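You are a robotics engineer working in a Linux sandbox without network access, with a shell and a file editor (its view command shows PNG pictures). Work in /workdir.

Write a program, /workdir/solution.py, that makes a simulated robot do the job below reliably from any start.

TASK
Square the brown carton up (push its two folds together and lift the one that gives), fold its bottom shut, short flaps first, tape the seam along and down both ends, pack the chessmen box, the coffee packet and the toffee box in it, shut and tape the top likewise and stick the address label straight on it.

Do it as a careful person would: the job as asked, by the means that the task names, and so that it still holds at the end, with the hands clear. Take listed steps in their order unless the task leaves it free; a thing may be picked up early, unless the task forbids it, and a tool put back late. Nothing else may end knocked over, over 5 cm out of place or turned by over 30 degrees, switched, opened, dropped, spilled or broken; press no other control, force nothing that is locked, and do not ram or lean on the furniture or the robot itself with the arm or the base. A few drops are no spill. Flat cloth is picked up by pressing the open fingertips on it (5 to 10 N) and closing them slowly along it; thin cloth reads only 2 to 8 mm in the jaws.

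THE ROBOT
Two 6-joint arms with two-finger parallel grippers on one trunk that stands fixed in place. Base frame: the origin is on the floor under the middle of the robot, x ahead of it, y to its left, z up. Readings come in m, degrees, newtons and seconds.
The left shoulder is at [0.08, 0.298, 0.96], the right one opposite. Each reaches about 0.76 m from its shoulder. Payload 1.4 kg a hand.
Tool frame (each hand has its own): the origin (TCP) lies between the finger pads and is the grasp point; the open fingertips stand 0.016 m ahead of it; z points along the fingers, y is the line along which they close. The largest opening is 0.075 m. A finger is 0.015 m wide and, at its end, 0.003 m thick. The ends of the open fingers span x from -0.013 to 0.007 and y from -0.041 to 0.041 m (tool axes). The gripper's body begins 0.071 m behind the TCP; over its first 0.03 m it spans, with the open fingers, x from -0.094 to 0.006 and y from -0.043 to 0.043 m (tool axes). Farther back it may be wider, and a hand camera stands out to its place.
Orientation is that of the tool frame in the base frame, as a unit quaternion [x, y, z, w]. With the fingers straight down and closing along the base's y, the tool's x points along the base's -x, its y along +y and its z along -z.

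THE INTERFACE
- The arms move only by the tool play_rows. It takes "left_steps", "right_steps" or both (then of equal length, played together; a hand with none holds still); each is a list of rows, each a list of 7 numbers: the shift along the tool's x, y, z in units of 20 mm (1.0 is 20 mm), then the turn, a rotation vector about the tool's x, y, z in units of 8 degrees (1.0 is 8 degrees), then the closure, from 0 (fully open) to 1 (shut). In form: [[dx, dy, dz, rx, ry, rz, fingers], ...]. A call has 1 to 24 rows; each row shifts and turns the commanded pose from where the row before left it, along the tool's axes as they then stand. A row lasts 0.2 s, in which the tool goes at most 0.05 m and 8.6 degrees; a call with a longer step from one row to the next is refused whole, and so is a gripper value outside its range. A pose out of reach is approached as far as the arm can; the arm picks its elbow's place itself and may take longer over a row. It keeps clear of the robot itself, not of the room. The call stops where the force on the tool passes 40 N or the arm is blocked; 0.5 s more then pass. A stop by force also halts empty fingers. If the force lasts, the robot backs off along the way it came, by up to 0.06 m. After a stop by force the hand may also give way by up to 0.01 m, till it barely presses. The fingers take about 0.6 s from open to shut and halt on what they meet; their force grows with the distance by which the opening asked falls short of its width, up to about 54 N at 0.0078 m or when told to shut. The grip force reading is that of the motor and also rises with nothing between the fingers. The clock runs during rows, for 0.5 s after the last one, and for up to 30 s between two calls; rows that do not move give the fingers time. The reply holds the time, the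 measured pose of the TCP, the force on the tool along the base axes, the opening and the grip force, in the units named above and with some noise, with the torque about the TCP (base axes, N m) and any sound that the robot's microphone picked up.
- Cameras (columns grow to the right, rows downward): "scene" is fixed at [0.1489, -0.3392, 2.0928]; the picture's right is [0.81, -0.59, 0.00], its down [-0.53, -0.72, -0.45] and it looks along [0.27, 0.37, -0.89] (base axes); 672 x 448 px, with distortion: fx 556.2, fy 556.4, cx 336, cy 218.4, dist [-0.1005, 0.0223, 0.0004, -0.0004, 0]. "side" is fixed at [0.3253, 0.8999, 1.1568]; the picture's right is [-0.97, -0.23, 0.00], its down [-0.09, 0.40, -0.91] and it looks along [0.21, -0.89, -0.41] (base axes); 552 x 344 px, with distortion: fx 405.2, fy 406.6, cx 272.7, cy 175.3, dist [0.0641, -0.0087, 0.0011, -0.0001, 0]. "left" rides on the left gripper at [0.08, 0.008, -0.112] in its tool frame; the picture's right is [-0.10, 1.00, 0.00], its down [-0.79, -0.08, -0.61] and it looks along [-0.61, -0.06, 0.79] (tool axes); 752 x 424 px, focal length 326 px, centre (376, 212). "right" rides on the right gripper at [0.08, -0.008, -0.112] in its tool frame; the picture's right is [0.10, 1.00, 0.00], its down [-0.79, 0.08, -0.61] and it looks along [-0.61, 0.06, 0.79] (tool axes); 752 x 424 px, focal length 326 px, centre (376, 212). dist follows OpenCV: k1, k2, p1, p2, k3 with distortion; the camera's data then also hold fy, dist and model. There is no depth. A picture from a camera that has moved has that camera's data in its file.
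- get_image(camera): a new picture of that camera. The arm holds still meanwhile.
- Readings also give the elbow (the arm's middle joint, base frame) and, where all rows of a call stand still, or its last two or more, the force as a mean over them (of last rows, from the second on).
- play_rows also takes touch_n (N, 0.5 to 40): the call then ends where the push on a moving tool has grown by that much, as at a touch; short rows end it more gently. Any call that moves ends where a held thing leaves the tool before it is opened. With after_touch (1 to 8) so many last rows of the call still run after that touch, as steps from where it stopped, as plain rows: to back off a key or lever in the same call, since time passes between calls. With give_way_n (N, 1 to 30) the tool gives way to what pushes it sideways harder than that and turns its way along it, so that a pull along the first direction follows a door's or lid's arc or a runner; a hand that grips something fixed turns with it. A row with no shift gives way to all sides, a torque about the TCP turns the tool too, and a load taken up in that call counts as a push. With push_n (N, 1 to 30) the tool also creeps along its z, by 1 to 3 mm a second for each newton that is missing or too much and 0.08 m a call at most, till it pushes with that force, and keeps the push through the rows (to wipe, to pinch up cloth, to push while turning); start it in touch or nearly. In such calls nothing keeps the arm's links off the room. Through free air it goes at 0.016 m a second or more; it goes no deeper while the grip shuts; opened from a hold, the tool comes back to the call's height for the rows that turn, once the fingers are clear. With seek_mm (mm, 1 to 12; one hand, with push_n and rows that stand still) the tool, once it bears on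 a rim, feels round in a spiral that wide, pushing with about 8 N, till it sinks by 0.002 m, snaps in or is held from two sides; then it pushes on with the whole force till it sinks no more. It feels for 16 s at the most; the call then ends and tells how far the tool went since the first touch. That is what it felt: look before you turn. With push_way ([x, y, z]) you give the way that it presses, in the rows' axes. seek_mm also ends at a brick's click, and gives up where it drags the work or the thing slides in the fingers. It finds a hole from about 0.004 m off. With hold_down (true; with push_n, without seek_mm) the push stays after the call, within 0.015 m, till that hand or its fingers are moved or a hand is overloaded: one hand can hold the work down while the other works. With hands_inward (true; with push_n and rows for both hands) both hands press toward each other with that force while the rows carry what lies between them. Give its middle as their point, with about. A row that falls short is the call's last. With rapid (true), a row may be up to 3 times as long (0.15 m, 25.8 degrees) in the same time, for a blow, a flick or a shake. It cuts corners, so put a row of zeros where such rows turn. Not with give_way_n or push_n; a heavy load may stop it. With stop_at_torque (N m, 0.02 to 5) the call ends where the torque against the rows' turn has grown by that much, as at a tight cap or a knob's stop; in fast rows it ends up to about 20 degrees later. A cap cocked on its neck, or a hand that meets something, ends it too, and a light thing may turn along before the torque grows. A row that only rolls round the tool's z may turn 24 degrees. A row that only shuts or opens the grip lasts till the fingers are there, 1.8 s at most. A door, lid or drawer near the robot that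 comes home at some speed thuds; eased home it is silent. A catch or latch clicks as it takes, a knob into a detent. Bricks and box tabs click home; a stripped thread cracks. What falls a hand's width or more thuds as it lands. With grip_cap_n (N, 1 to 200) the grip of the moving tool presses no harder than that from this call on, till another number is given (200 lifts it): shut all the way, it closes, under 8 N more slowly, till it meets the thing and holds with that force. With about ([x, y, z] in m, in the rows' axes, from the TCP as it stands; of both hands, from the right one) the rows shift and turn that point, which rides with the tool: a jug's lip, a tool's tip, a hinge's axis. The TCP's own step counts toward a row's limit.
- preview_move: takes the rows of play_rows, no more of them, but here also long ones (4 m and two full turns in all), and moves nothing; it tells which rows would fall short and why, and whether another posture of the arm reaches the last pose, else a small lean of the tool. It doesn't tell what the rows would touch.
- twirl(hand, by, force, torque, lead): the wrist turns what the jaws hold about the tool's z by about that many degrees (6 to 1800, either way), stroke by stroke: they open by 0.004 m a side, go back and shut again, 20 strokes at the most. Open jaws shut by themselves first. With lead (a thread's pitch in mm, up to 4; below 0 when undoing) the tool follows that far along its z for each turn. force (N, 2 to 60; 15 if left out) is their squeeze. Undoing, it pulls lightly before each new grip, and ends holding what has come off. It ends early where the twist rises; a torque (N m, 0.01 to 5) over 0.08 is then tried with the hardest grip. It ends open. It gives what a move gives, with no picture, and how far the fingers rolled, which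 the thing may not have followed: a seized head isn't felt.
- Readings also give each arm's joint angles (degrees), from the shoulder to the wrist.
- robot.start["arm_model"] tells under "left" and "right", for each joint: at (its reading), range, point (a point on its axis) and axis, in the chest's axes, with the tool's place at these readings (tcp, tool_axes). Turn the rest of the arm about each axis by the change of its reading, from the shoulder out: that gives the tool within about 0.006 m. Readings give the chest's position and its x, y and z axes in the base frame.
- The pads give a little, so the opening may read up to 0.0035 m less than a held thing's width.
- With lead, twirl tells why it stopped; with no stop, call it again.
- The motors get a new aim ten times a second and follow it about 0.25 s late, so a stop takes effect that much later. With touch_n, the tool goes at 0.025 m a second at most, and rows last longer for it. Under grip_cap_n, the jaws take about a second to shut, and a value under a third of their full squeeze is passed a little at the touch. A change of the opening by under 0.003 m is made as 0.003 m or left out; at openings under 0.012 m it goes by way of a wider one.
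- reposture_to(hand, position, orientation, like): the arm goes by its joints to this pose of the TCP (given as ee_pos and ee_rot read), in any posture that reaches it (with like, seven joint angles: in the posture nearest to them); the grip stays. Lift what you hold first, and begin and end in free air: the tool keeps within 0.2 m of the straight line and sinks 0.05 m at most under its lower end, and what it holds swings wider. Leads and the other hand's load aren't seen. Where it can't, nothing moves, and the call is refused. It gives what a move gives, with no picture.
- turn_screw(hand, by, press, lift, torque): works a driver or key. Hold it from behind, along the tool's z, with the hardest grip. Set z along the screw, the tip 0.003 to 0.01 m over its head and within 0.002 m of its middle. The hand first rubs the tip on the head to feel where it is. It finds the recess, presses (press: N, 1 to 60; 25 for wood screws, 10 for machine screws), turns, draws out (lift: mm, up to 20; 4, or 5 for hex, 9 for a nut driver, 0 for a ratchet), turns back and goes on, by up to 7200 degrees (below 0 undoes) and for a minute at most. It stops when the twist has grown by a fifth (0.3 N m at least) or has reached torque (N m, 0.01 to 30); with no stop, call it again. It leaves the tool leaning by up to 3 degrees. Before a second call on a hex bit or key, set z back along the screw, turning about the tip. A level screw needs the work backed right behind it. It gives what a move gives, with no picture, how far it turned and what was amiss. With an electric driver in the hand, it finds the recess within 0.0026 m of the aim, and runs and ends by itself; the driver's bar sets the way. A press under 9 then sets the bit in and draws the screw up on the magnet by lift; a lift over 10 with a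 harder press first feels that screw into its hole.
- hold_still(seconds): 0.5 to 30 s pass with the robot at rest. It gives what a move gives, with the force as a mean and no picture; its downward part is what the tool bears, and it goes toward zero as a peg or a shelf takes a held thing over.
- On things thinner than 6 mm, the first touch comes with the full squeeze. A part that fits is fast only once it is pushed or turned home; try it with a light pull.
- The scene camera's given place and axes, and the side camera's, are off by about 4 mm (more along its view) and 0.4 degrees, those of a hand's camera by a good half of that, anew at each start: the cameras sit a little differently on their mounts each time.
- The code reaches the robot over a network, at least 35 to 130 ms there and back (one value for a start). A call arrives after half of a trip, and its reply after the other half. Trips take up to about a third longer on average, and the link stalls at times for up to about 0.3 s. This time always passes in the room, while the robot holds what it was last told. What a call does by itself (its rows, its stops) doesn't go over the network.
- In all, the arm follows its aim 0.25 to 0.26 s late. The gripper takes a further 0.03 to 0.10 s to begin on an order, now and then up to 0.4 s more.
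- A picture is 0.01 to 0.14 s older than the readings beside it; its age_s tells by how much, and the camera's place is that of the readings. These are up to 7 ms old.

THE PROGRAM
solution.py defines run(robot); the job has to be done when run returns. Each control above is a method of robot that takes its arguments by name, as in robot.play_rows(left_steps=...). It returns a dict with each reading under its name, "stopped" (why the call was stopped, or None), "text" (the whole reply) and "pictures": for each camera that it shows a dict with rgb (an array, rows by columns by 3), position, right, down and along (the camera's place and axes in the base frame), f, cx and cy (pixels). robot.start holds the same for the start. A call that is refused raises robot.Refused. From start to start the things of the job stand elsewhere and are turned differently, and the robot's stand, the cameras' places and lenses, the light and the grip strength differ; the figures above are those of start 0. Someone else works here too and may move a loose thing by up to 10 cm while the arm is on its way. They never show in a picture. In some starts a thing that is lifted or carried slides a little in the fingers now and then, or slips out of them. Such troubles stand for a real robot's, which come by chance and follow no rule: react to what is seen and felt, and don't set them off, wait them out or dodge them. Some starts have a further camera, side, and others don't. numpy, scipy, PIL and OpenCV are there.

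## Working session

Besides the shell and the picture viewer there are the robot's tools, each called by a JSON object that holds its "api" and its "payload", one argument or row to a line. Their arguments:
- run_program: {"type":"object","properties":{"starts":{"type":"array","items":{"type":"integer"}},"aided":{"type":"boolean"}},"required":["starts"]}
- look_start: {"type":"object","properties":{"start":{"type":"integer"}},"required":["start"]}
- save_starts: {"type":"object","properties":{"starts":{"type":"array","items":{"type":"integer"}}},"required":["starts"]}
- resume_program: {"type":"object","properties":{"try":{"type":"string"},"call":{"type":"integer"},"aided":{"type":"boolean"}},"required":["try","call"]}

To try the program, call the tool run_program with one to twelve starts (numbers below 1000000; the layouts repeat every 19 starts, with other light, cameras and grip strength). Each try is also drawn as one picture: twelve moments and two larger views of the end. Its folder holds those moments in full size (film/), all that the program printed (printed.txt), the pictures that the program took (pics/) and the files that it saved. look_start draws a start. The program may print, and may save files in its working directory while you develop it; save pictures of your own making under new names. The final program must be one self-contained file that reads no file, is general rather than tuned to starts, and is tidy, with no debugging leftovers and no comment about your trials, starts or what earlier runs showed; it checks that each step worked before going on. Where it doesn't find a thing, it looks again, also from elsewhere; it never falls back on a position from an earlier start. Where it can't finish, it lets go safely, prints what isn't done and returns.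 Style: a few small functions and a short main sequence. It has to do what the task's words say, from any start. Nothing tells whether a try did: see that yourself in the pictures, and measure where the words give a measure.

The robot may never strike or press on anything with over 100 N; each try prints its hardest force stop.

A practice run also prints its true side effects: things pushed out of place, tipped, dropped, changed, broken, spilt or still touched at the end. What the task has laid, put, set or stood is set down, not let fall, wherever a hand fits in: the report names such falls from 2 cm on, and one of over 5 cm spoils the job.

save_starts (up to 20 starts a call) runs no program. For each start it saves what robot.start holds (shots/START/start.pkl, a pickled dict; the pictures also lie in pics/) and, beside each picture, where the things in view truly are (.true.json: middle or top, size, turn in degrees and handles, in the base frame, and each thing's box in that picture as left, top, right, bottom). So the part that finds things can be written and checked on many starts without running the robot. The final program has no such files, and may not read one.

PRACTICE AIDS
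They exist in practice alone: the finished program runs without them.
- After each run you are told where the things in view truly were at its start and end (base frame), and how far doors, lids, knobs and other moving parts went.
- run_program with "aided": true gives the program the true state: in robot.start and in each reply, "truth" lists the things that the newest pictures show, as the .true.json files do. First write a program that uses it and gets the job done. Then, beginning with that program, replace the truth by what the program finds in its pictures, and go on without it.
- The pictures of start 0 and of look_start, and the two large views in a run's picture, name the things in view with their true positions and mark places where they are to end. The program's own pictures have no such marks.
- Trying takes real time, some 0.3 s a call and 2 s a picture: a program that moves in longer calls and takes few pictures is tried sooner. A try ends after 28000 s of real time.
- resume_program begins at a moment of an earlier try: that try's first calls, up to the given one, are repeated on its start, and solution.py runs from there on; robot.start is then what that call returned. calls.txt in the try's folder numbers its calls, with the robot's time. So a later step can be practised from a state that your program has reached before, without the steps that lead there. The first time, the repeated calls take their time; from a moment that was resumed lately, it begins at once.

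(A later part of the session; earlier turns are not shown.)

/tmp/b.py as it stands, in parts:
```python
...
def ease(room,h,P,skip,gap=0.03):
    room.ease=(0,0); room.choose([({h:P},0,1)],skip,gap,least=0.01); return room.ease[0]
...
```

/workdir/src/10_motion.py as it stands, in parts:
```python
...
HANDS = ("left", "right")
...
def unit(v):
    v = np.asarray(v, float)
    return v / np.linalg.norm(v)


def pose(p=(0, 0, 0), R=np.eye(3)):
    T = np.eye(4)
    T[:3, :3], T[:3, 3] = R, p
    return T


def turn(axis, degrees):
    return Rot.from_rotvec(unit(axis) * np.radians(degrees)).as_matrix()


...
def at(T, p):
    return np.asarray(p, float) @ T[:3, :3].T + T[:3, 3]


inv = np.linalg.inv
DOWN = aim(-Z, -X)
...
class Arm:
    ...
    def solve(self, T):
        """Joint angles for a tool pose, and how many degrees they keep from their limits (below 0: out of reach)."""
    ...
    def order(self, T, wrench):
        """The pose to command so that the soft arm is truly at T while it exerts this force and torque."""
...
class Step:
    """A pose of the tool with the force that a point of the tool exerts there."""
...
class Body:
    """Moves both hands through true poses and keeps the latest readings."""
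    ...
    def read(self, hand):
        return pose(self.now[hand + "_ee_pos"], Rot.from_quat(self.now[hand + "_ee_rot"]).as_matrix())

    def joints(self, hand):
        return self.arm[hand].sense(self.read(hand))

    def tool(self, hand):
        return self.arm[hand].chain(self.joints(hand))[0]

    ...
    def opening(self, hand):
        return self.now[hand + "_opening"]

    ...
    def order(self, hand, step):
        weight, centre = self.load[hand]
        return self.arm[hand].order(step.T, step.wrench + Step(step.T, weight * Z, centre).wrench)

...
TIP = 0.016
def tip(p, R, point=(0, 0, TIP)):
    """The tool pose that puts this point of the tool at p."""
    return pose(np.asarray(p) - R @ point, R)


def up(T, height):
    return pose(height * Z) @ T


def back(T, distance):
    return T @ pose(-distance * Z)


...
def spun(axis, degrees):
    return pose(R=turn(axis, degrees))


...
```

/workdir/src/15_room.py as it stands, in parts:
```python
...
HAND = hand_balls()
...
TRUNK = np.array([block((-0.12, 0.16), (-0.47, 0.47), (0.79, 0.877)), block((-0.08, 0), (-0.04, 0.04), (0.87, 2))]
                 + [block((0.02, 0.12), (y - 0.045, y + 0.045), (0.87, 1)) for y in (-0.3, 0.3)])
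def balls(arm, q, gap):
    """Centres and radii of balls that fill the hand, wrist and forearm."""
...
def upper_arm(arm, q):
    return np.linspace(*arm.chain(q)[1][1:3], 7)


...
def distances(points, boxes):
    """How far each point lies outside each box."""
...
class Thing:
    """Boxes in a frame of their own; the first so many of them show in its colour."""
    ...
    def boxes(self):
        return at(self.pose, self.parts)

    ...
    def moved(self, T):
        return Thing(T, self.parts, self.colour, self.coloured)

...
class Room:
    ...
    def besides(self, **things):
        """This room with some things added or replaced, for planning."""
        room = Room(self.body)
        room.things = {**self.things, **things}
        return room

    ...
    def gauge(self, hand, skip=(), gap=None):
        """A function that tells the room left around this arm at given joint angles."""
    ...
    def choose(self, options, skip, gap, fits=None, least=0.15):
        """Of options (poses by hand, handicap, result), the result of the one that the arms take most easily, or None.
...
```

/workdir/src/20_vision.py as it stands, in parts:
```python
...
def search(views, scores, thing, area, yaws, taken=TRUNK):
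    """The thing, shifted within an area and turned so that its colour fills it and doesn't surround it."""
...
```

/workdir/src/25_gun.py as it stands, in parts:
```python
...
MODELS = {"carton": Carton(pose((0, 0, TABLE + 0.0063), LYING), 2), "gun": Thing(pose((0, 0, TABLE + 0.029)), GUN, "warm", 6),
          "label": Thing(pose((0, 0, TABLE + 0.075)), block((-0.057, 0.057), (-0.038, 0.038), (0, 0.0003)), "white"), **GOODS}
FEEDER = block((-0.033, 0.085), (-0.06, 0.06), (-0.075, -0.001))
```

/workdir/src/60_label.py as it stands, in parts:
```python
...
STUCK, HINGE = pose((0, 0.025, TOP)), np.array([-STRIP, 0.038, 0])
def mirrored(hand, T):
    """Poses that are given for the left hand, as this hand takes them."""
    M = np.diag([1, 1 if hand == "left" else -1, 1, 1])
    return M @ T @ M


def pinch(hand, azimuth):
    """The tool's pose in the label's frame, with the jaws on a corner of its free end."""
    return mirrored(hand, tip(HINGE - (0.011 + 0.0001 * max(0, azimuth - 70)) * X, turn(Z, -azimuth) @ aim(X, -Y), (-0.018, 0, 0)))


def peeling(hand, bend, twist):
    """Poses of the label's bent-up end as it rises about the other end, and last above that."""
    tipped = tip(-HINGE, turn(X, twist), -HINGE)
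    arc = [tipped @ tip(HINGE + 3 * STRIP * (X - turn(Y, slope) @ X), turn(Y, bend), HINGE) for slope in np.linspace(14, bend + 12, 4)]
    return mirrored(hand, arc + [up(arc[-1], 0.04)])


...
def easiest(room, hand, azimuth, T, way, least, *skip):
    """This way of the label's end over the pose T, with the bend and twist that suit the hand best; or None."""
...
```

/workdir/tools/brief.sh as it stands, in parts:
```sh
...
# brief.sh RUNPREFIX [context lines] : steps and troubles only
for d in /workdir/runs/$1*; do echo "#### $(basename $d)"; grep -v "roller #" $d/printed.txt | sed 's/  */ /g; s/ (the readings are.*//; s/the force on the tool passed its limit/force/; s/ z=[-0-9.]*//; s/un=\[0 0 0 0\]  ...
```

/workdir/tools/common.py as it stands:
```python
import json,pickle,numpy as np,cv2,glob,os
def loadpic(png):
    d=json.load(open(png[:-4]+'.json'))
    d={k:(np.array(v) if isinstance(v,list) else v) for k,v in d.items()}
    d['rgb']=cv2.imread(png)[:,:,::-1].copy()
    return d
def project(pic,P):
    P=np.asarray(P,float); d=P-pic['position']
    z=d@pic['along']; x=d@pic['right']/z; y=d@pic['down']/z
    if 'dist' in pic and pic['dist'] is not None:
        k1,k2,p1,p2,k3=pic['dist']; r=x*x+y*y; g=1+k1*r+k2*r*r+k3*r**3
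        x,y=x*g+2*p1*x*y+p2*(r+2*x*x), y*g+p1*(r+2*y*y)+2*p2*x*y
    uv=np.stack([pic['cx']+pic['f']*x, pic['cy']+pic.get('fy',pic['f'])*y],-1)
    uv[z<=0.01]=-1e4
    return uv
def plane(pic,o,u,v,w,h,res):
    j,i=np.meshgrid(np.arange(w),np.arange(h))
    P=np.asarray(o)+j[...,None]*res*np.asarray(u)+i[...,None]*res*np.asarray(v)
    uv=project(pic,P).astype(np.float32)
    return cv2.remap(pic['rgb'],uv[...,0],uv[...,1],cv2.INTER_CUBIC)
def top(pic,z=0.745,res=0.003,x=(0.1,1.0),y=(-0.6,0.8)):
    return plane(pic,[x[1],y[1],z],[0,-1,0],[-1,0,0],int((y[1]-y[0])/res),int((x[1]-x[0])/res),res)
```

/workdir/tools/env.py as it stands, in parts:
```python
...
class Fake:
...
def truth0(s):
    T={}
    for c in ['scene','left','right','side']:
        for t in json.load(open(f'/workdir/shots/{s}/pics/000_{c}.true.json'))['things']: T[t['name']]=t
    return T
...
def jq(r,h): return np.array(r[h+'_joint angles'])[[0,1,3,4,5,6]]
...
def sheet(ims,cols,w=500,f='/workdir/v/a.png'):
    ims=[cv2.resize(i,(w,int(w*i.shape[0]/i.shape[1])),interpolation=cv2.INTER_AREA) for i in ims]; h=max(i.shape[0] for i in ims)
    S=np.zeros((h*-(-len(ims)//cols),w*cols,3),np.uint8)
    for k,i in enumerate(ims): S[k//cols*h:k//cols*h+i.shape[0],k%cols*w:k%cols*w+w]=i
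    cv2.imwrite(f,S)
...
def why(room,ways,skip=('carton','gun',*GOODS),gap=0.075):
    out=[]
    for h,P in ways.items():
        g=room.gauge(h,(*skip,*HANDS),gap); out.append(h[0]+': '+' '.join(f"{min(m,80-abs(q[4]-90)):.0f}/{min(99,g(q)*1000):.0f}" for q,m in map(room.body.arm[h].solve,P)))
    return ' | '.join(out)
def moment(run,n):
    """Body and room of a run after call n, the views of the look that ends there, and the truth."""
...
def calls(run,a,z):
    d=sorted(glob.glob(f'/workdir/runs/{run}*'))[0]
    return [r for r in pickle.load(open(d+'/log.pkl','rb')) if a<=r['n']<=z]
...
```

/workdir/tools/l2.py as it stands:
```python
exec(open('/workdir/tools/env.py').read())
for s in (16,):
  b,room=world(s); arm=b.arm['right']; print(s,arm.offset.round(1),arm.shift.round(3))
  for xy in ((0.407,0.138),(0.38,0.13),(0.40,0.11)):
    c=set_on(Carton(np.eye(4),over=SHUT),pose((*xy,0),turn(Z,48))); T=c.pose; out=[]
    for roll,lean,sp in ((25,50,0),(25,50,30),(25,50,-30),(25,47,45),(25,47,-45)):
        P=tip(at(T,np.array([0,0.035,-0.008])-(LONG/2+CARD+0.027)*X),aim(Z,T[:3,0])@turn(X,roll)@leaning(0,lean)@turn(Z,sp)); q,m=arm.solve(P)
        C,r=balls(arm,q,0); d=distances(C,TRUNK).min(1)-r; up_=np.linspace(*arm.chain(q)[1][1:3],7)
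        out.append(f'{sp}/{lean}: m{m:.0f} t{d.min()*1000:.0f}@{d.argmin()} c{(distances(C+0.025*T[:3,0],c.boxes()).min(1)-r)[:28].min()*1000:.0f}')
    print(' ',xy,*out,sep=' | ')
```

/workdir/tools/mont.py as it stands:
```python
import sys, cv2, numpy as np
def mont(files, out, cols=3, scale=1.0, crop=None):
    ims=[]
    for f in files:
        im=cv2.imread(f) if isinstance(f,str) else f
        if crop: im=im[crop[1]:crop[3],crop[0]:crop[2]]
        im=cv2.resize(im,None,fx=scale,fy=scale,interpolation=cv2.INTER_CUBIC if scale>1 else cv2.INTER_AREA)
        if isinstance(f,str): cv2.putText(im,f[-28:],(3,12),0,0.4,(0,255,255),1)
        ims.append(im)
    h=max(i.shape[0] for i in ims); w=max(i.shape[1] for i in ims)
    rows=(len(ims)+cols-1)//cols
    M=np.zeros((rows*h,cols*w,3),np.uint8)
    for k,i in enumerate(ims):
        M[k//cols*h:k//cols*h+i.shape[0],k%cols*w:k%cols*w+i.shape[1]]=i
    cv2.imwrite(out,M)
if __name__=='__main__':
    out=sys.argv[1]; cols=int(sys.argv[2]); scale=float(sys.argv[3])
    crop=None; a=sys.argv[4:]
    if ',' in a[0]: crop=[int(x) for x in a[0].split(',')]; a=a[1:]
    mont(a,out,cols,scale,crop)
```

View /workdir/v/a.png

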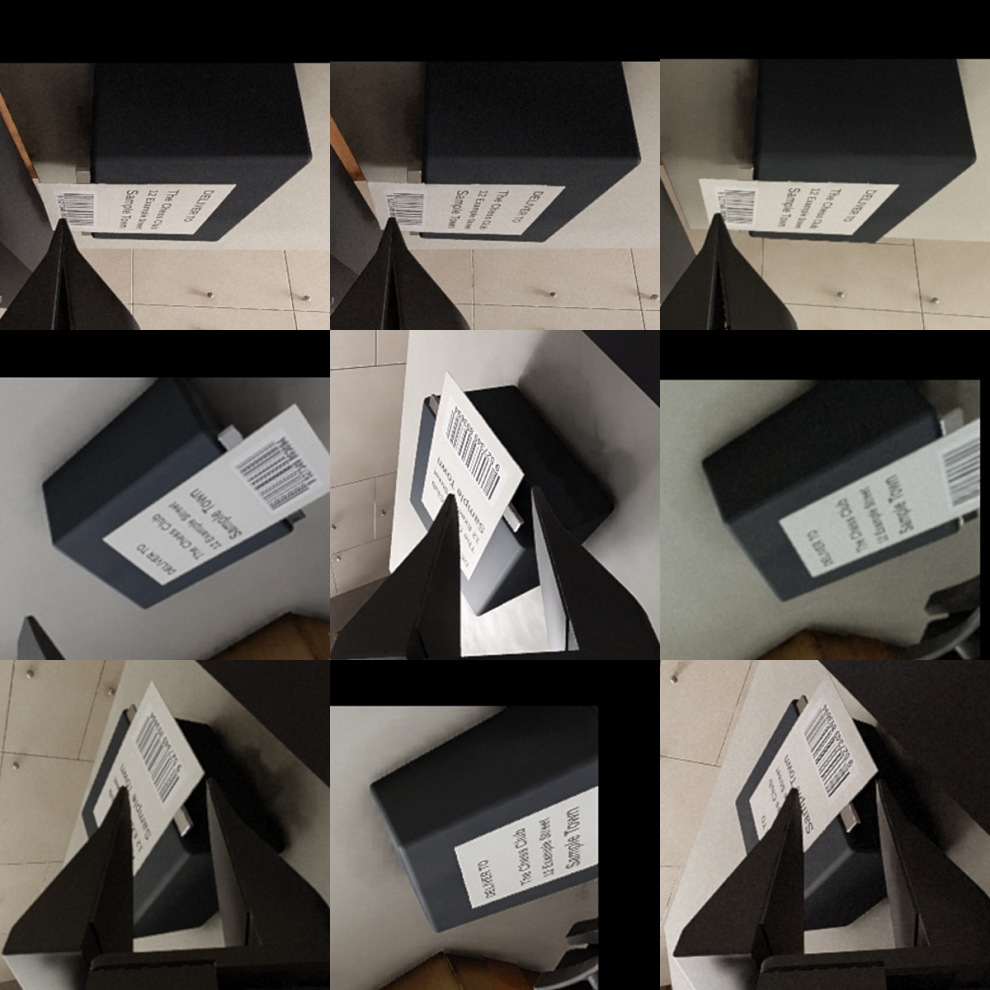

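```bash
cd /workdir && cat > /tmp/a.py <<'E'
exec(open('/workdir/tools/env.py').read())
for d in sorted(glob.glob('runs/08[35]*')):
    t=open(d+'/printed.txt').read()
    for m in re.finditer(r'^label (left|right) (.*)\n(?:.*\n)*? under #(\d+)(.*)\n pinched #(\d+)(.*)\n(?:.*\n)*? +hangs (.*)',t,re.M):
        h=m[1]; n=int(m[3]); b,room,V,T=moment(d[5:],n)
        T0=moment(d[5:],n-1)[3]['address label']; L=pose(T0['centre'],turn(Z,T0['yaw']+90))
        low=at(inv(L)@b.tool(h),[(0,s*b.opening(h)/2,TIP) for s in (-1,1)]); low=low[low[:,2].argmin()]
        tr=[next(((np.round((np.array(x['centre'])-T0['centre'])*1000).astype(int).tolist(),x.get('tilt')) for x in r.get('truth') or [] if x['name']=='address label'),None) for r in calls(d[5:],n,n+2)]
        print(d[5:],L[:2,3],m[1][0],m[2],'tip',(low*1000).round(),'err',((room.things['label'].pose-L)[:3,3]*1000).round(),tr,m[7])
E
python3 /tmp/a.py; cat exp/l2.py
```

```text
085_start66 [ 0.305 -0.255] l 70 [22. 30.] [40. -0.] 80.0 tip [-47.  27. -16.] err [5. 3. 0.] [([0, 0, 0], 0), ([1, -5, 12], 0), ([3, -22, 83], 49)] 0.52 [ 1.2  1.6  4.4 -0.2  4.7 -0.   2.7]
085_start68 [ 0.455 -0.155] r 50 [30. -0.] [40. -0.] -90.0 tip [-43. -11.  -9.] err [3. 4. 0.] [([0, 0, 0], 0), ([3, 0, 9], 0), ([11, 0, 77], 42)] 0.71 [ 6.3 -0.2 -2.6  0.  -0.3 -0.1 -0.6]
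085_start71 [ 0.242 -0.171] l 80 [38. 20.] [40. -0.] 70.0 tip [-65.  22.   2.] err [-2.  0.  0.] [([-4, -8, 0], 0), ([-4, -9, 0], 0), ([-4, -9, 0], 0)] 0.09 [ 0.   0.1  0.3 -0.   0.2  0.  -0. ]
085_start71 [ 0.243 -0.177] l 80 [30. 30.] [40. -0.] 70.0 tip [-63.  24.   1.] err [-1.  1. -0.] [([-2, -8, 0], 0), ([-2, -8, 0], 0), ([-2, -8, 0], 0)] 0.08 [ 0.   0.1  0.4 -0.   0.5 -0.  -0. ]
085_start71 [ 0.248 -0.181] l 80 [30. 30.] [40. -0.] 70.0 tip [-64.  23.   1.] err [-1.  0.  0.] [([-3, -8, 0], 0), ([-3, -8, 0], 0), ([-3, -8, 0], 0)] 0.08 [ 0.1  0.2  0.7 -0.   1.1 -0.  -0. ]
085_start71 [ 0.251 -0.186] l 80 [30. 30.] [40. -0.] 70.0 tip [-64.  24.   1.] err [-2.  0.  0.] [([-3, -7, 0], 0), ([-3, -8, 0], 0), ([-3, -8, 0], 0)] 0.08 [ 0.   0.1  0.2 -0.   0.2 -0.  -0. ]
085_start71 [ 0.248 -0.194] l 80 [30. 30.] [40. -0.] 70.0 tip [-64.  24.   1.] err [-1.  1.  0.] [([-2, -8, 0], 0), ([-2, -8, 0], 0), ([-2, -8, 0], 0)] 0.11 [-0.1 -0.2 -0.6  0.  -1.3  0.  -0. ]
085_start80 [ 0.265 -0.198] l 80 [30. 20.] [40. -0.] 50.0 tip [-60.  24.  -6.] err [-2.  2.  0.] [([0, 0, 0], 0), ([2, -1, 13], 0), ([2, -20, 90], 49)] 0.52 [ 2.6  1.9  4.9 -0.2 12.8  0.  -2.9]
085_start84 [ 0.444 -0.13 ] r 50 [30. -0.] [40. -0.] -90.0 tip [-53.  -9.  -7.] err [-2.  4.  0.] [([0, 0, 0], 0), ([3, 1, 9], 0), ([10, 1, 75], 42)] 0.92 [-0.3  0.1 -0.6  0.1 -0.8 -0.1 -0.6]
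085_start86 [ 0.446 -0.039] r 50 [38. -0.] [40. -0.] -90.0 tip [-52. -14.  -3.] err [-3.  1.  0.] [([0, 0, 2], 0), ([3, 0, 12], 0), ([17, 4, 82], 49)] 0.7 [ 3.1 -0.1  0.5  0.   0.1 -0.  -1.2]


def say(b, room, tag):
    look(b)
    T = {t["name"]: t for t in b.robot.truth}
    t, f = T.get("address label"), T.get("label feeder", {})
    print(tag, b.robot.n, t and (t["centre"], t["yaw"], t.get("tilt")), f.get("centre"), f.get("yaw"))


def check(b, room, tag):
    h = room.labelling.hand
    say(b, room, f"{tag} {np.round((at(b.tool(h), TIP * Z) - at(b.goal[h].T, TIP * Z)) * 1000)} F={b.force(h).round()} o={b.opening(h)}")


def test(b, room):
    survey(b, room)
    say(b, room, "start")
    flat = room.things["carton"]
    room.things["carton"] = set_on(Carton(np.eye(4), 90, SHUT, SHUT), pose((0.4, 0.16, 0), turn(Z, 35)))
    plan = room.labelling = ready_label(b, room)
    room.things["carton"] = flat
    print("label", *room.why)
    take_label(b, room, plan)
    say(b, room, "taken")
    plan.spot, plan.lay = inv(flat.pose) @ pose((0.4, 0.15, TABLE + 0.0115), turn(Z, 25)), peeling(plan.hand, 30, 28)[::-1]
    lay_label(b, room, plan)
    wipe_label(b, room, plan)
    T = room.things["carton"].pose @ plan.spot
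    print("wanted", T[:3, 3], heading(T) - 90)
```

```bash
cd /workdir && for s in 66 71 80; do grep -h " under #\| pinched #" runs/085_start$s/printed.txt | sed 's/\[0.*ov=[^|]*//' | head -4; done; cat > /tmp/a.py <<'E'
exec(open('/workdir/tools/env.py').read())
for run,n in (('085_start71',834),('085_start71',875),('085_start80',715)):
    b,room,V,T=moment(run,n); L=room.things['label'].pose
    print(at(inv(L)@b.goal['left'].T,[(0,s*b.opening('left')/2,TIP) for s in (-1,1)])*1000, b.arm['left'].solve(b.goal['left'].T), b.joints('left'))
    C,R=balls(b.arm['left'],b.joints('left'),0.032); D=distances(C,TRUNK).min(1)-R; print(D.min(),D.argmin()); D=distances(C,room.things['feeder'].boxes()).min(1)-R; print(D.min(),D.argmin(),HAND[D.argmin()])
E
python3 /tmp/a.py
```

```text
 under #690 | l [3 2 0] 1d F=[0 4 1] o=32.2 | r [-2  6  0] 0d F=[-1  1 -1] o=74.5 
 pinched #691 | l [ 3 -6 12] 3d F=[-1  1  4] o=0.0 | r [-2  6  0] 0d F=[-2  1  0] o=74.5 
 under #834 | l [-2  4  5] 2d F=[-1  3 -1] o=32.5 | r [ 0  0 -1] 0d F=[-1  1  0] o=74.8 
 pinched #835 | l [1 4 2] 1d F=[ 0  0 -3] o=0.0 | r [ 0  0 -1] 0d F=[-1  1  0] o=74.8 
 under #875 | l [-2  2 10] 2d F=[ 0 10  5] o=31.8 | r [1 0 0] 0d F=[-1  2  0] o=74.8 
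 pinched #876 | l [1 3 5] 1d F=[-1  3  1] o=0.0 | r [1 0 0] 0d F=[-1  1 -1] o=74.8 
 under #715 | l [2 1 1] 0d F=[ 0  1 -2] o=32.3 | r [-1  1  1] 0d F=[-1  1  1] o=74.8 
 pinched #716 | l [ 4 -1  9] 2d F=[2 2 0] o=0.0 | r [-1  1  1] 0d F=[0 1 0] o=74.8 
[[-39.7309  10.2021  21.1651]
 [-59.7399  18.9614  -2.9008]] (array([ 55.5155,  42.4093, 134.2996, -55.1463,  56.6267, 106.4162]), np.float64(14.873764473599707)) [ 54.7067  41.7046 134.5529 -54.3513  54.1326 106.0313]
0.01302819066182885 19
0.007718359503307957 49 [-0.0333  0.0058 -0.02    0.0058  1.    ]
[[-43.8878   8.0253  14.1526]
 [-59.7878  21.7951  -9.6974]] (array([ 58.2203,  36.5418, 130.8864, -38.4134,  64.4244,  95.643 ]), np.float64(25.646962240812996)) [ 57.3754  35.4204 131.3856 -38.5808  61.4906  95.5648]
0.01137281353941734 19
0.006423715261028987 49 [-0.0333  0.0058 -0.02    0.0058  1.    ]
[[-43.7628  10.8642  19.3461]
 [-59.9128  20.4314  -6.9396]] (array([ 58.7985,  43.0527, 130.9444, -56.0826,  63.5636, 103.7938]), np.float64(15.421435154349865)) [ 58.4059  42.8745 130.9478 -55.8316  63.0815 103.7279]
0.01887559044566347 25
0.00269297664260092 49 [-0.0333  0.0058 -0.02    0.0058  1.    ]
```

```bash
cd /workdir && cat > /tmp/a.py <<'E'
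exec(open('/workdir/tools/env.py').read())
b,room,V,T=moment('085_start80',612)
c0=room.things['carton']
xs=range(40,58,2); ys=range(18,-8,-3)
for yaw in (46,34):
  rows=[]
  for x in xs:
    row=f'{x} '
    for az in (50,60,70,80,90):
      for y in ys:
        c=c0.moved(pose((x/100,y/100,c0.pose[2,3]),turn(Z,yaw))); r=room.besides(carton=c)
        row+=str(min(9,int(r.ease[0]*10))) if easiest(r,'left',az,c.pose@STUCK,peeling,0.1) else '.'
      row+='  '
    rows.append(row)
  print('lay yaw',yaw,'az 50..90; y',list(ys)); print('\n'.join(rows[::-1]))
E
time python3 /tmp/a.py
```

```text
lay yaw 46 az 50..90; y [18, 15, 12, 9, 6, 3, 0, -3, -6]
56 3321.....  21..21...  .......21  .........  .........  
54 122......  .....1...  ........1  .........  .........  
52 ..1......  .........  ........1  .........  .........  
50 .........  .........  .........  .........  .........  
48 .........  .........  .........  .........  .........  
46 .........  .........  .........  .........  .........  
44 .........  .........  .........  .........  .........  
42 .........  .........  .........  .........  .........  
40 .........  .........  .........  .........  .........  
lay yaw 34 az 50..90; y [18, 15, 12, 9, 6, 3, 0, -3, -6]
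56 655643221  654324433  642221123  2........  .........  
54 65344321.  654321332  21......2  .........  .........  
52 6531431..  42221.132  31.......  .........  .........  
50 3331221..  42.....22  31.......  .........  .........  
48 212..1...  42......1  1........  .........  .........  
46 1........  1........  .........  .........  .........  
44 .........  .........  1........  .........  .........  
42 .........  .........  .........  .........  .........  
40 .........  .........  .........  .........  .........  
real	0m2.608s
user	0m2.486s
sys	0m0.056s
```

```bash
cd /workdir && cat > /tmp/b.py <<'E'
exec(open('/workdir/tools/env.py').read())
b,room,V,T=moment('085_start80',612)
GAP=0.044
def taking(hand, bend, twist):
    bent = mirrored(hand, tip(HINGE, turn(X, twist) @ turn(Y, bend), HINGE))
    return np.array([up(bent, 0.0006 * (24 - bend)), bent, *peeling(hand, bend, twist)[1:]])
def ease(hand,az,L):
    options=[]
    for bend,twist in product((22,30,38),(0,10,20,30)):
        poses=L@taking(hand,bend,twist)@pinch(hand,az)
        options.append(({hand:[back(poses[0],0.035),*poses]},0,(bend,twist)))
    r=room.choose(options,('label','feeder','carton'),GAP,least=0.1)
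    return str(min(9,int(room.ease[0]*10))) if r else '.'
for s,(x,y,yaw) in {4:(.255,-.205,0),7:(.257,-.204,5),13:(.256,-.09,11),14:(.23,-.177,-4),5:(.313,-.091,-8),9:(.305,-.255,0),17:(.374,-.084,-31),2:(.309,-.162,-2)}.items():
    out=f'{s:2d} '
    for dx,dyaw in ((0,0),(.012,-8),(.03,-20),(.04,0),(.04,-10),(.03,20)):
        F=pose((x,y,.815),turn(Z,yaw))@pose(0.026*X); L=pose(dx*X)@F@spun(Z,dyaw)@pose(-0.026*X)
        out+=f'| {dx*1000:.0f},{dyaw}: '+' '.join(h[0]+''.join(ease(h,az,L) for az in (40,50,60,70,80,90)) for h in HANDS)
    print(out)
E
time python3 /tmp/b.py
```

```text
 4 | 0,0: l.....9 r......| 12,-8: l...599 r......| 30,-20: l799999 r......| 40,0: l...899 r....99| 40,-10: l.69999 r.....9| 30,20: l...... r.9996.
 7 | 0,0: l...... r.....4| 12,-8: l....99 r......| 30,-20: l.99999 r......| 40,0: l...199 r...999| 40,-10: l..9999 r....19| 30,20: l...... r29993.
13 | 0,0: l...... r...749| 12,-8: l.....9 r....89| 30,-20: l..9999 r....38| 40,0: l....39 r.38999| 40,-10: l...999 r..2799| 30,20: l...... r999996
14 | 0,0: l...... r......| 12,-8: l....99 r......| 30,-20: l.99999 r......| 40,0: l....99 r......| 40,-10: l..8999 r......| 30,20: l...... r...796
 5 | 0,0: l699999 r...389| 12,-8: l999999 r....49| 30,-20: l999999 r.....3| 40,0: l999999 r556999| 40,-10: l999999 r253479| 30,20: l..5799 r699999
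 9 | 0,0: l..4899 r..8995| 12,-8: l.59999 r...899| 30,-20: l999999 r..4999| 40,0: l.18999 r999995| 40,-10: l489999 r189999| 30,20: l....56 r9997..
17 | 0,0: l999999 r.14446| 12,-8: l99999. r..5445| 30,-20: l9999.. r...266| 40,0: l999999 r599899| 40,-10: l99999. r..6778| 30,20: l999999 r999999
 2 | 0,0: l.29999 r..5299| 12,-8: l599999 r...699| 30,-20: l999999 r...159| 40,0: l169999 r.69999| 40,-10: l899999 r..4999| 30,20: l...289 r999993
real	0m7.080s
user	0m7.014s
sys	0m0.064s
```

```bash
cd /workdir && cat > /tmp/a.py <<'E'
exec(open('/workdir/tools/env.py').read())
best=[]
for d in sorted(glob.glob('runs/0[0-8]*')):
    s=int(re.search(r'start(\d+)',d)[1])%19
    t=truth0(s).get('leaflet')
    if not t: continue
    p=np.array(t['centre'])+[0,-0.08,-0.04]
    for f in glob.glob(d+'/pics/*_left.json')+glob.glob(d+'/pics/*_right.json'):
        j=json.load(open(f)); r=p-j['position']
        if r@j['along']>0.8*np.linalg.norm(r): best.append((np.linalg.norm(r)/max(0.1,unit(r)[0]),f))
best.sort(); print(best[:6])
sheet([cv2.imread(f[:-4]+'png') for _,f in best[:20:10]],1,900)
E
python3 /tmp/a.py; ls v | head -50 | tr '\n' ' '
```

```text
[(np.float64(0.37491990393275293), 'runs/084_start83/pics/144_right.json'), (np.float64(0.3778291992775436), 'runs/085_start83/pics/144_right.json'), (np.float64(0.37881953919808503), 'runs/081_start64/pics/145_right.json'), (np.float64(0.407861990573884), 'runs/084_start83/pics/150_right.json'), (np.float64(0.4353835062516627), 'runs/081_start64/pics/151_right.json'), (np.float64(0.437502380322666), 'runs/085_start83/pics/150_right.json')]
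a.png b.png cal.pkl cal68.pkl cal68b.pkl ident16.pkl ident68_0.pkl ident68_1.pkl ident68_11.pkl ident68_13.pkl ident68_14.pkl ident68_16.pkl ident68_2.pkl ident68_3.pkl ident68_4.pkl ident68_5.pkl ident68_7.pkl ident68_8.pkl layouts.png lin.pkl out.txt states traces.pkl worlds.pkl 
```

View /workdir/v/a.png

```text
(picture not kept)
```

```bash
cd /workdir; cat > /tmp/b.py <<'E'
exec(open('/workdir/tools/env.py').read())
b,room,V,T=moment('085_start80',612)
GAP=0.044
def ease(hand,az,L):
    options=[]
    for bend,twist in product((22,30,38),(0,10,20,30)):
        poses=L@taking(hand,bend,twist)@pinch(hand,az)
        options.append(({hand:[back(poses[0],0.035),*poses]},0,(bend,twist)))
    r=room.choose(options,('label','feeder','carton'),GAP,least=0.1)
    return str(min(9,int(room.ease[0]*10))) if r else '.'
for s,(x,y,yaw) in {4:(.255,-.205,0),7:(.257,-.204,5),13:(.256,-.09,11),14:(.23,-.177,-4),5:(.313,-.091,-8),9:(.305,-.255,0),17:(.374,-.084,-31),2:(.309,-.162,-2)}.items():
    out=f'{s:2d} '
    for dx,dy,dyaw in ((0,.02,12),(0,.038,24),(.015,.035,20),(.038,0,24),(.03,.025,22),(0,0.06,38)):
        F=pose((x,y,.815),turn(Z,yaw))@pose(0.026*X); L=pose((dx,dy,0))@F@spun(Z,dyaw)@pose(-0.026*X)
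        out+=f'| {dx*1000:.0f},{dy*1000:.0f},{dyaw}: '+''.join(ease('right',az,L) for az in (30,40,50,60,70,80,90))
    print(out)
c0=room.things['carton']
for x,y,yaw in ((.4,.11,48),(.4,.12,45),(.42,.157,47),(.46,.11,43),(.4,.11,40),(.4,.11,30),(.4,.05,46),(.44,.11,46)):
    c=c0.moved(pose((x,y,c0.pose[2,3]),turn(Z,yaw))); r=room.besides(carton=c)
    print(x,y,yaw,''.join(str(min(9,int(r.ease[0]*10))) if easiest(r,'right',az,c.pose@mirrored('right',STUCK),peeling,0.1) else '.' for az in (30,40,50,60,70,80,90)))
c=c0.moved(pose((.4,.12,c0.pose[2,3]),turn(Z,46))); r=room.besides(carton=c)
for az in (60,70,80,90):
  for bend,twist in ((40,0),(48,0),(40,15)):
    P=c.pose@mirrored('right',STUCK)@peeling('right',bend,twist)@pinch('right',az); print(az,bend,twist,b.arm['right'].solve(P[0])[0].round(),why(r,{'right':P},('label','feeder'),0.005))
E
time python3 /tmp/b.py
```

```text
 4 | 0,20,12: .....27| 0,38,24: ...8993| 15,35,20: ...8994| 38,0,24: .99994.| 30,25,22: ..99991| 0,60,38: .99994.
 7 | 0,20,12: ....695| 0,38,24: ..7997.| 15,35,20: ..99991| 38,0,24: 399981.| 30,25,22: .99995.| 0,60,38: .99981.
13 | 0,20,12: ..59999| 0,38,24: 4999999| 15,35,20: 3999999| 38,0,24: 9999991| 30,25,22: 7999997| 0,60,38: 999999.
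14 | 0,20,12: .......| 0,38,24: ......9| 15,35,20: .....79| 38,0,24: ...9993| 30,25,22: ....998| 0,60,38: ...9994
 5 | 0,20,12: ..26999| 0,38,24: .399999| 15,35,20: .299999| 38,0,24: 5999999| 30,25,22: 2699999| 0,60,38: 8999999
 9 | 0,20,12: ..9997.| 0,38,24: 199992.| 15,35,20: 999994.| 38,0,24: 99994..| 30,25,22: 99999..| 0,60,38: 99993..
17 | 0,20,12: .277799| 0,38,24: 7999999| 15,35,20: 4999999| 38,0,24: 9999999| 30,25,22: 9999999| 0,60,38: 8999999
 2 | 0,20,12: .269999| 0,38,24: 6999997| 15,35,20: 5999999| 38,0,24: 999999.| 30,25,22: 9999995| 0,60,38: 999997.
0.4 0.11 48 9993...
0.4 0.12 45 9996...
0.42 0.157 47 9993...
0.46 0.11 43 9981...
0.4 0.11 40 99981..
0.4 0.11 30 99992..
0.4 0.05 46 9992...
0.44 0.11 46 9971...
60 40 0 [25. 63. 63. 47. 19. 44.] r: 9/17 9/33 9/49 9/61 9/98
60 48 0 [25. 67. 53. 60. 22. 44.] r: 12/19 12/38 7/55 -12/66 -22/99
60 40 15 [27. 54. 67. 46. 34. 44.] r: 24/39 24/56 24/71 24/83 13/99
70 40 0 [ 25.  90.  14. 100.  14.  14.] r: -19/12 -26/27 -36/38 -51/46 -57/76
70 48 0 [ 25.  90.  14. 103.  17.  19.] r: -28/12 -36/27 -52/39 -72/46 -79/74
70 40 15 [27. 70. 39. 75. 27. 29.] r: 10/36 5/52 -5/65 -20/73 -32/99
80 40 0 [ 25.  95.  14. 134.  15. -24.] r: -94/2 -101/13 -112/22 -129/28 -130/57
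80 48 0 [ 25.  95.  14. 133.  16. -14.] r: -94/2 -103/14 -119/22 -142/28 -144/58
80 40 15 [ 27.  85.  14. 107.  24.  10.] r: -44/26 -50/37 -61/47 -76/53 -86/84
90 40 0 [ 26.  99.  14. 156.  20. -49.] r: -141/-4 -146/3 -157/14 -173/22 -170/47
90 48 0 [ 26. 100.  14. 156.  20. -41.] r: -139/-4 -146/2 -162/15 -185/23 -182/49
90 40 15 [ 27.  89.  14. 127.  24. -12.] r: -101/14 -107/21 -118/30 -135/38 -142/67
real	0m4.773s
user	0m4.809s
sys	0m0.080s
```

```bash
cd /workdir && cat > /tmp/b.py <<'E'
exec(open('/workdir/tools/env.py').read())
b,room,V,T=moment('085_start80',612)
for s,(x,y,yaw) in {4:(.255,-.205,0),7:(.257,-.204,5),13:(.256,-.09,11),14:(.23,-.177,-4),5:(.313,-.091,-8),9:(.305,-.255,0),17:(.374,-.084,-31)}.items():
    L=pose((x,y,.815),turn(Z,yaw)); r=room.besides(label=MODELS['label'].moved(L),feeder=Thing(L,FEEDER)); out=[]
    for hand in HANDS:
      g=r.gauge(hand,('label','feeder',*HANDS),0); a=b.arm[hand]; res=[]
      for roll,side,lean in product((-110,-90,-70,70,90,110),(-45,-30,-15,0,15,30),(-5,5,14,22)):
        R=turn(Y,lean)@turn(X,side)@turn(Z,roll)@DOWN
        way=[L@tip((px,-0.054,pz),R) for px,pz in ((-0.042,0.03),(-0.042,-0.019),(-0.013,-0.019))]
        qs=[a.solve(T) for T in way]; m=min(min(m,80-abs(q[4]-90)) for q,m in qs)
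        if m<5: continue
        c=min(g(q) for q,_ in qs); C,Rr=balls(a,qs[1][0],0); cl=(distances(C,r.things['label'].boxes()).min(1)-Rr).min(); cf=(distances(C,r.things['feeder'].boxes()).min(1)-Rr).min()
        qc=a.solve(a.seat@a.order(way[2],Step(way[2],14*L[:3,0]).wrench))[1]
        if c>0.005 and cl>0.002 and cf>0: res.append((roll,side,lean,round(m),round(qc),round(c*1000),round(cl*1000),round(cf*1000)))
      print(s,hand,len(res),sorted(res,key=lambda t:-min(t[3],t[5],3*t[6]))[:7])
E
time python3 /tmp/b.py
```

```text
4 left 0 []
4 right 16 [(-70, 30, 5, 31, 38, 55, 16, 2), (-90, 30, 14, 29, 42, 54, 17, 0), (-70, 15, 14, 29, 43, 55, 13, 0), (-90, 30, 5, 28, 35, 36, 17, 1), (-70, 15, 5, 27, 35, 56, 13, 3), (-90, 0, 5, 24, 31, 56, 10, 2), (-90, 15, 5, 24, 32, 40, 13, 2)]
7 left 0 []
7 right 24 [(-70, 30, 5, 33, 43, 55, 16, 2), (-90, 30, 5, 32, 40, 55, 17, 1), (-70, 15, 5, 31, 39, 56, 13, 3), (-90, 15, 5, 28, 36, 55, 13, 2), (-70, 15, 14, 28, 47, 55, 13, 0), (-70, 30, -5, 28, 35, 54, 16, 5), (-90, 30, 14, 27, 46, 54, 17, 0)]
13 left 4 [(-90, -15, 5, 35, 47, 55, 3, 0), (-90, -15, -5, 38, 51, 7, 3, 4), (-110, -15, 5, 36, 48, 55, 2, 0), (-70, -15, -5, 38, 51, 7, 2, 1)]
13 right 28 [(-90, 30, 14, 35, 34, 54, 17, 0), (-70, 15, 5, 33, 42, 56, 13, 3), (-70, 15, 14, 32, 45, 55, 13, 0), (-70, 30, 5, 32, 41, 55, 16, 2), (90, 30, 5, 31, 36, 53, 11, 2), (-90, 30, 5, 29, 35, 55, 17, 1), (-70, 0, -5, 28, 33, 56, 9, 2)]
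14 left 0 []
14 right 2 [(-70, 15, 14, 25, 34, 20, 13, 0), (110, 30, 22, 13, 8, 23, 10, 0)]
5 left 6 [(-110, 0, -5, 12, 12, 25, 8, 3), (-90, -15, -5, 38, 55, 55, 3, 4), (-90, -15, 5, 27, 33, 55, 3, 0), (-110, -15, -5, 41, 57, 55, 2, 3), (-110, -15, 5, 30, 45, 49, 2, 0), (-70, -15, -5, 37, 54, 55, 2, 1)]
5 right 22 [(90, 30, 5, 33, 41, 53, 11, 2), (110, 30, 5, 30, 36, 53, 10, 2), (110, 30, 14, 38, 34, 53, 10, 1), (110, 30, 22, 36, 31, 53, 10, 0), (-70, 30, 5, 28, 34, 55, 16, 2), (-70, 15, 14, 27, 29, 55, 13, 0), (70, 30, -5, 27, 35, 53, 10, 1)]
9 left 0 []
9 right 31 [(-90, 30, -5, 36, 45, 55, 17, 4), (-70, 30, -5, 36, 46, 54, 16, 5), (-110, 30, -5, 35, 42, 55, 16, 3), (-70, 15, -5, 34, 42, 55, 13, 4), (-90, 15, 5, 33, 48, 55, 13, 2), (-70, 15, 5, 33, 51, 56, 13, 3), (-110, 15, 5, 32, 32, 55, 13, 1)]
17 left 9 [(-110, 0, -5, 24, 35, 56, 8, 3), (-90, 0, -5, 21, 20, 56, 10, 4), (70, 15, -5, 11, 15, 55, 5, 1), (-90, -15, -5, 35, 50, 40, 3, 4), (-90, -15, 5, 12, 10, 40, 3, 0), (-70, 0, -5, 9, 8, 56, 9, 2), (-110, -15, -5, 35, 31, 45, 2, 3)]
17 right 12 [(90, 30, -5, 33, 37, 53, 11, 4), (90, 30, 5, 38, 43, 53, 11, 2), (70, 30, -5, 34, 39, 53, 10, 1), (110, 30, -5, 31, 35, 53, 10, 3), (110, 30, 5, 35, 40, 53, 10, 2), (110, 30, 14, 40, 46, 53, 10, 1), (110, 30, 22, 45, 52, 53, 10, 0)]
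real	0m2.828s
user	0m2.887s
sys	0m0.077s
```

```bash
cd /workdir && cat > /tmp/b.py <<'E'
exec(open('/workdir/tools/env.py').read())
def part(i): return 'body' if i<20 else 'motor' if i<23 else 'cam' if i<28 else 'fing' if i<len(HAND) else ['j5','j45','w0','f1','f2','f3','f4','f5','knee','elbow'][i-len(HAND)]
b=Body(Fake(0))
def show(r,h):
    a=b.arm[h]; q=jq(r,h); C,R=balls(a,q,r[h+'_opening']); U=at(a.unseat,upper_arm(a,q)); C=at(a.unseat,C)
    D=distances(C,TRUNK)-R[:,None]; out=[f'box{j}:{D[:,j].min()*1000:.0f} {part(D[:,j].argmin())}' for j in range(4) if D[:,j].min()<0.1]
    D=cdist(C[:-8],U)-R[:-8,None]; i,j=np.unravel_index(D.argmin(),D.shape)
    return q,out,f'upper {D.min()*1000:.0f} {part(i)} {j}', C[27].round(3)
for d in sorted(glob.glob('/workdir/runs/0*')):
    try: L=pickle.load(open(d+'/log.pkl','rb'))
    except Exception: continue
    k=0
    for r in L:
        for key,v in r.items():
            if 'out of reach' in key and 'body' in str(v) and k<2:
                k+=1; print(d[-11:],r.get('n'),key[:5],str(v)[-32:],*show(r,key.split()[0]))
E
time python3 /tmp/b.py
```

```text
023_start16 31 left  hort by 0.007 m and 1.0 degrees) [ 90.4 -16.1 151.6  32.2 159.1  62.6] ['box0:-25 cam', 'box1:23 j5', 'box3:78 cam'] upper 127 body 0 [0.054 0.156 0.873]
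023_start16 32 right hort by 0.006 m and 1.0 degrees) [ 77.4  -4.4 144.4  16.  151.8  82.3] ['box0:-23 cam', 'box1:72 cam'] upper 187 motor 1 [ 0.093 -0.029  0.875]
039_start16 26 right hort by 0.019 m and 1.0 degrees) [ 77.9  25.  145.7 -65.3 113.9 -60.6] ['box0:4 body', 'box1:77 w0'] upper 179 j45 4 [ 0.238 -0.058  0.887]
062_start16 292 left  hort by 0.015 m and 4.0 degrees) [ 61.5  52.4 124.  -74.   65.8 -92.1] ['box0:8 w0'] upper 194 j45 6 [ 0.376 -0.06   0.85 ]
062_start16 295 left  hort by 0.006 m and 1.0 degrees) [ 62.   53.1 121.9 -72.4  66.7 -92.5] ['box0:10 w0'] upper 195 j45 6 [ 0.377 -0.068  0.85 ]
085_start89 782 right hort by 0.004 m and 1.0 degrees) [ 59.5  25.5 100.7  61.4  76.  -39.4] ['box0:32 fing'] upper 187 cam 3 [ 0.248 -0.125  0.983]
085_start89 795 right hort by 0.004 m and 1.0 degrees) [ 59.4  24.9 101.8  60.9  75.9 -39.5] ['box0:31 fing'] upper 186 cam 3 [ 0.247 -0.128  0.982]
real	0m2.255s
user	0m2.043s
sys	0m0.232s
```

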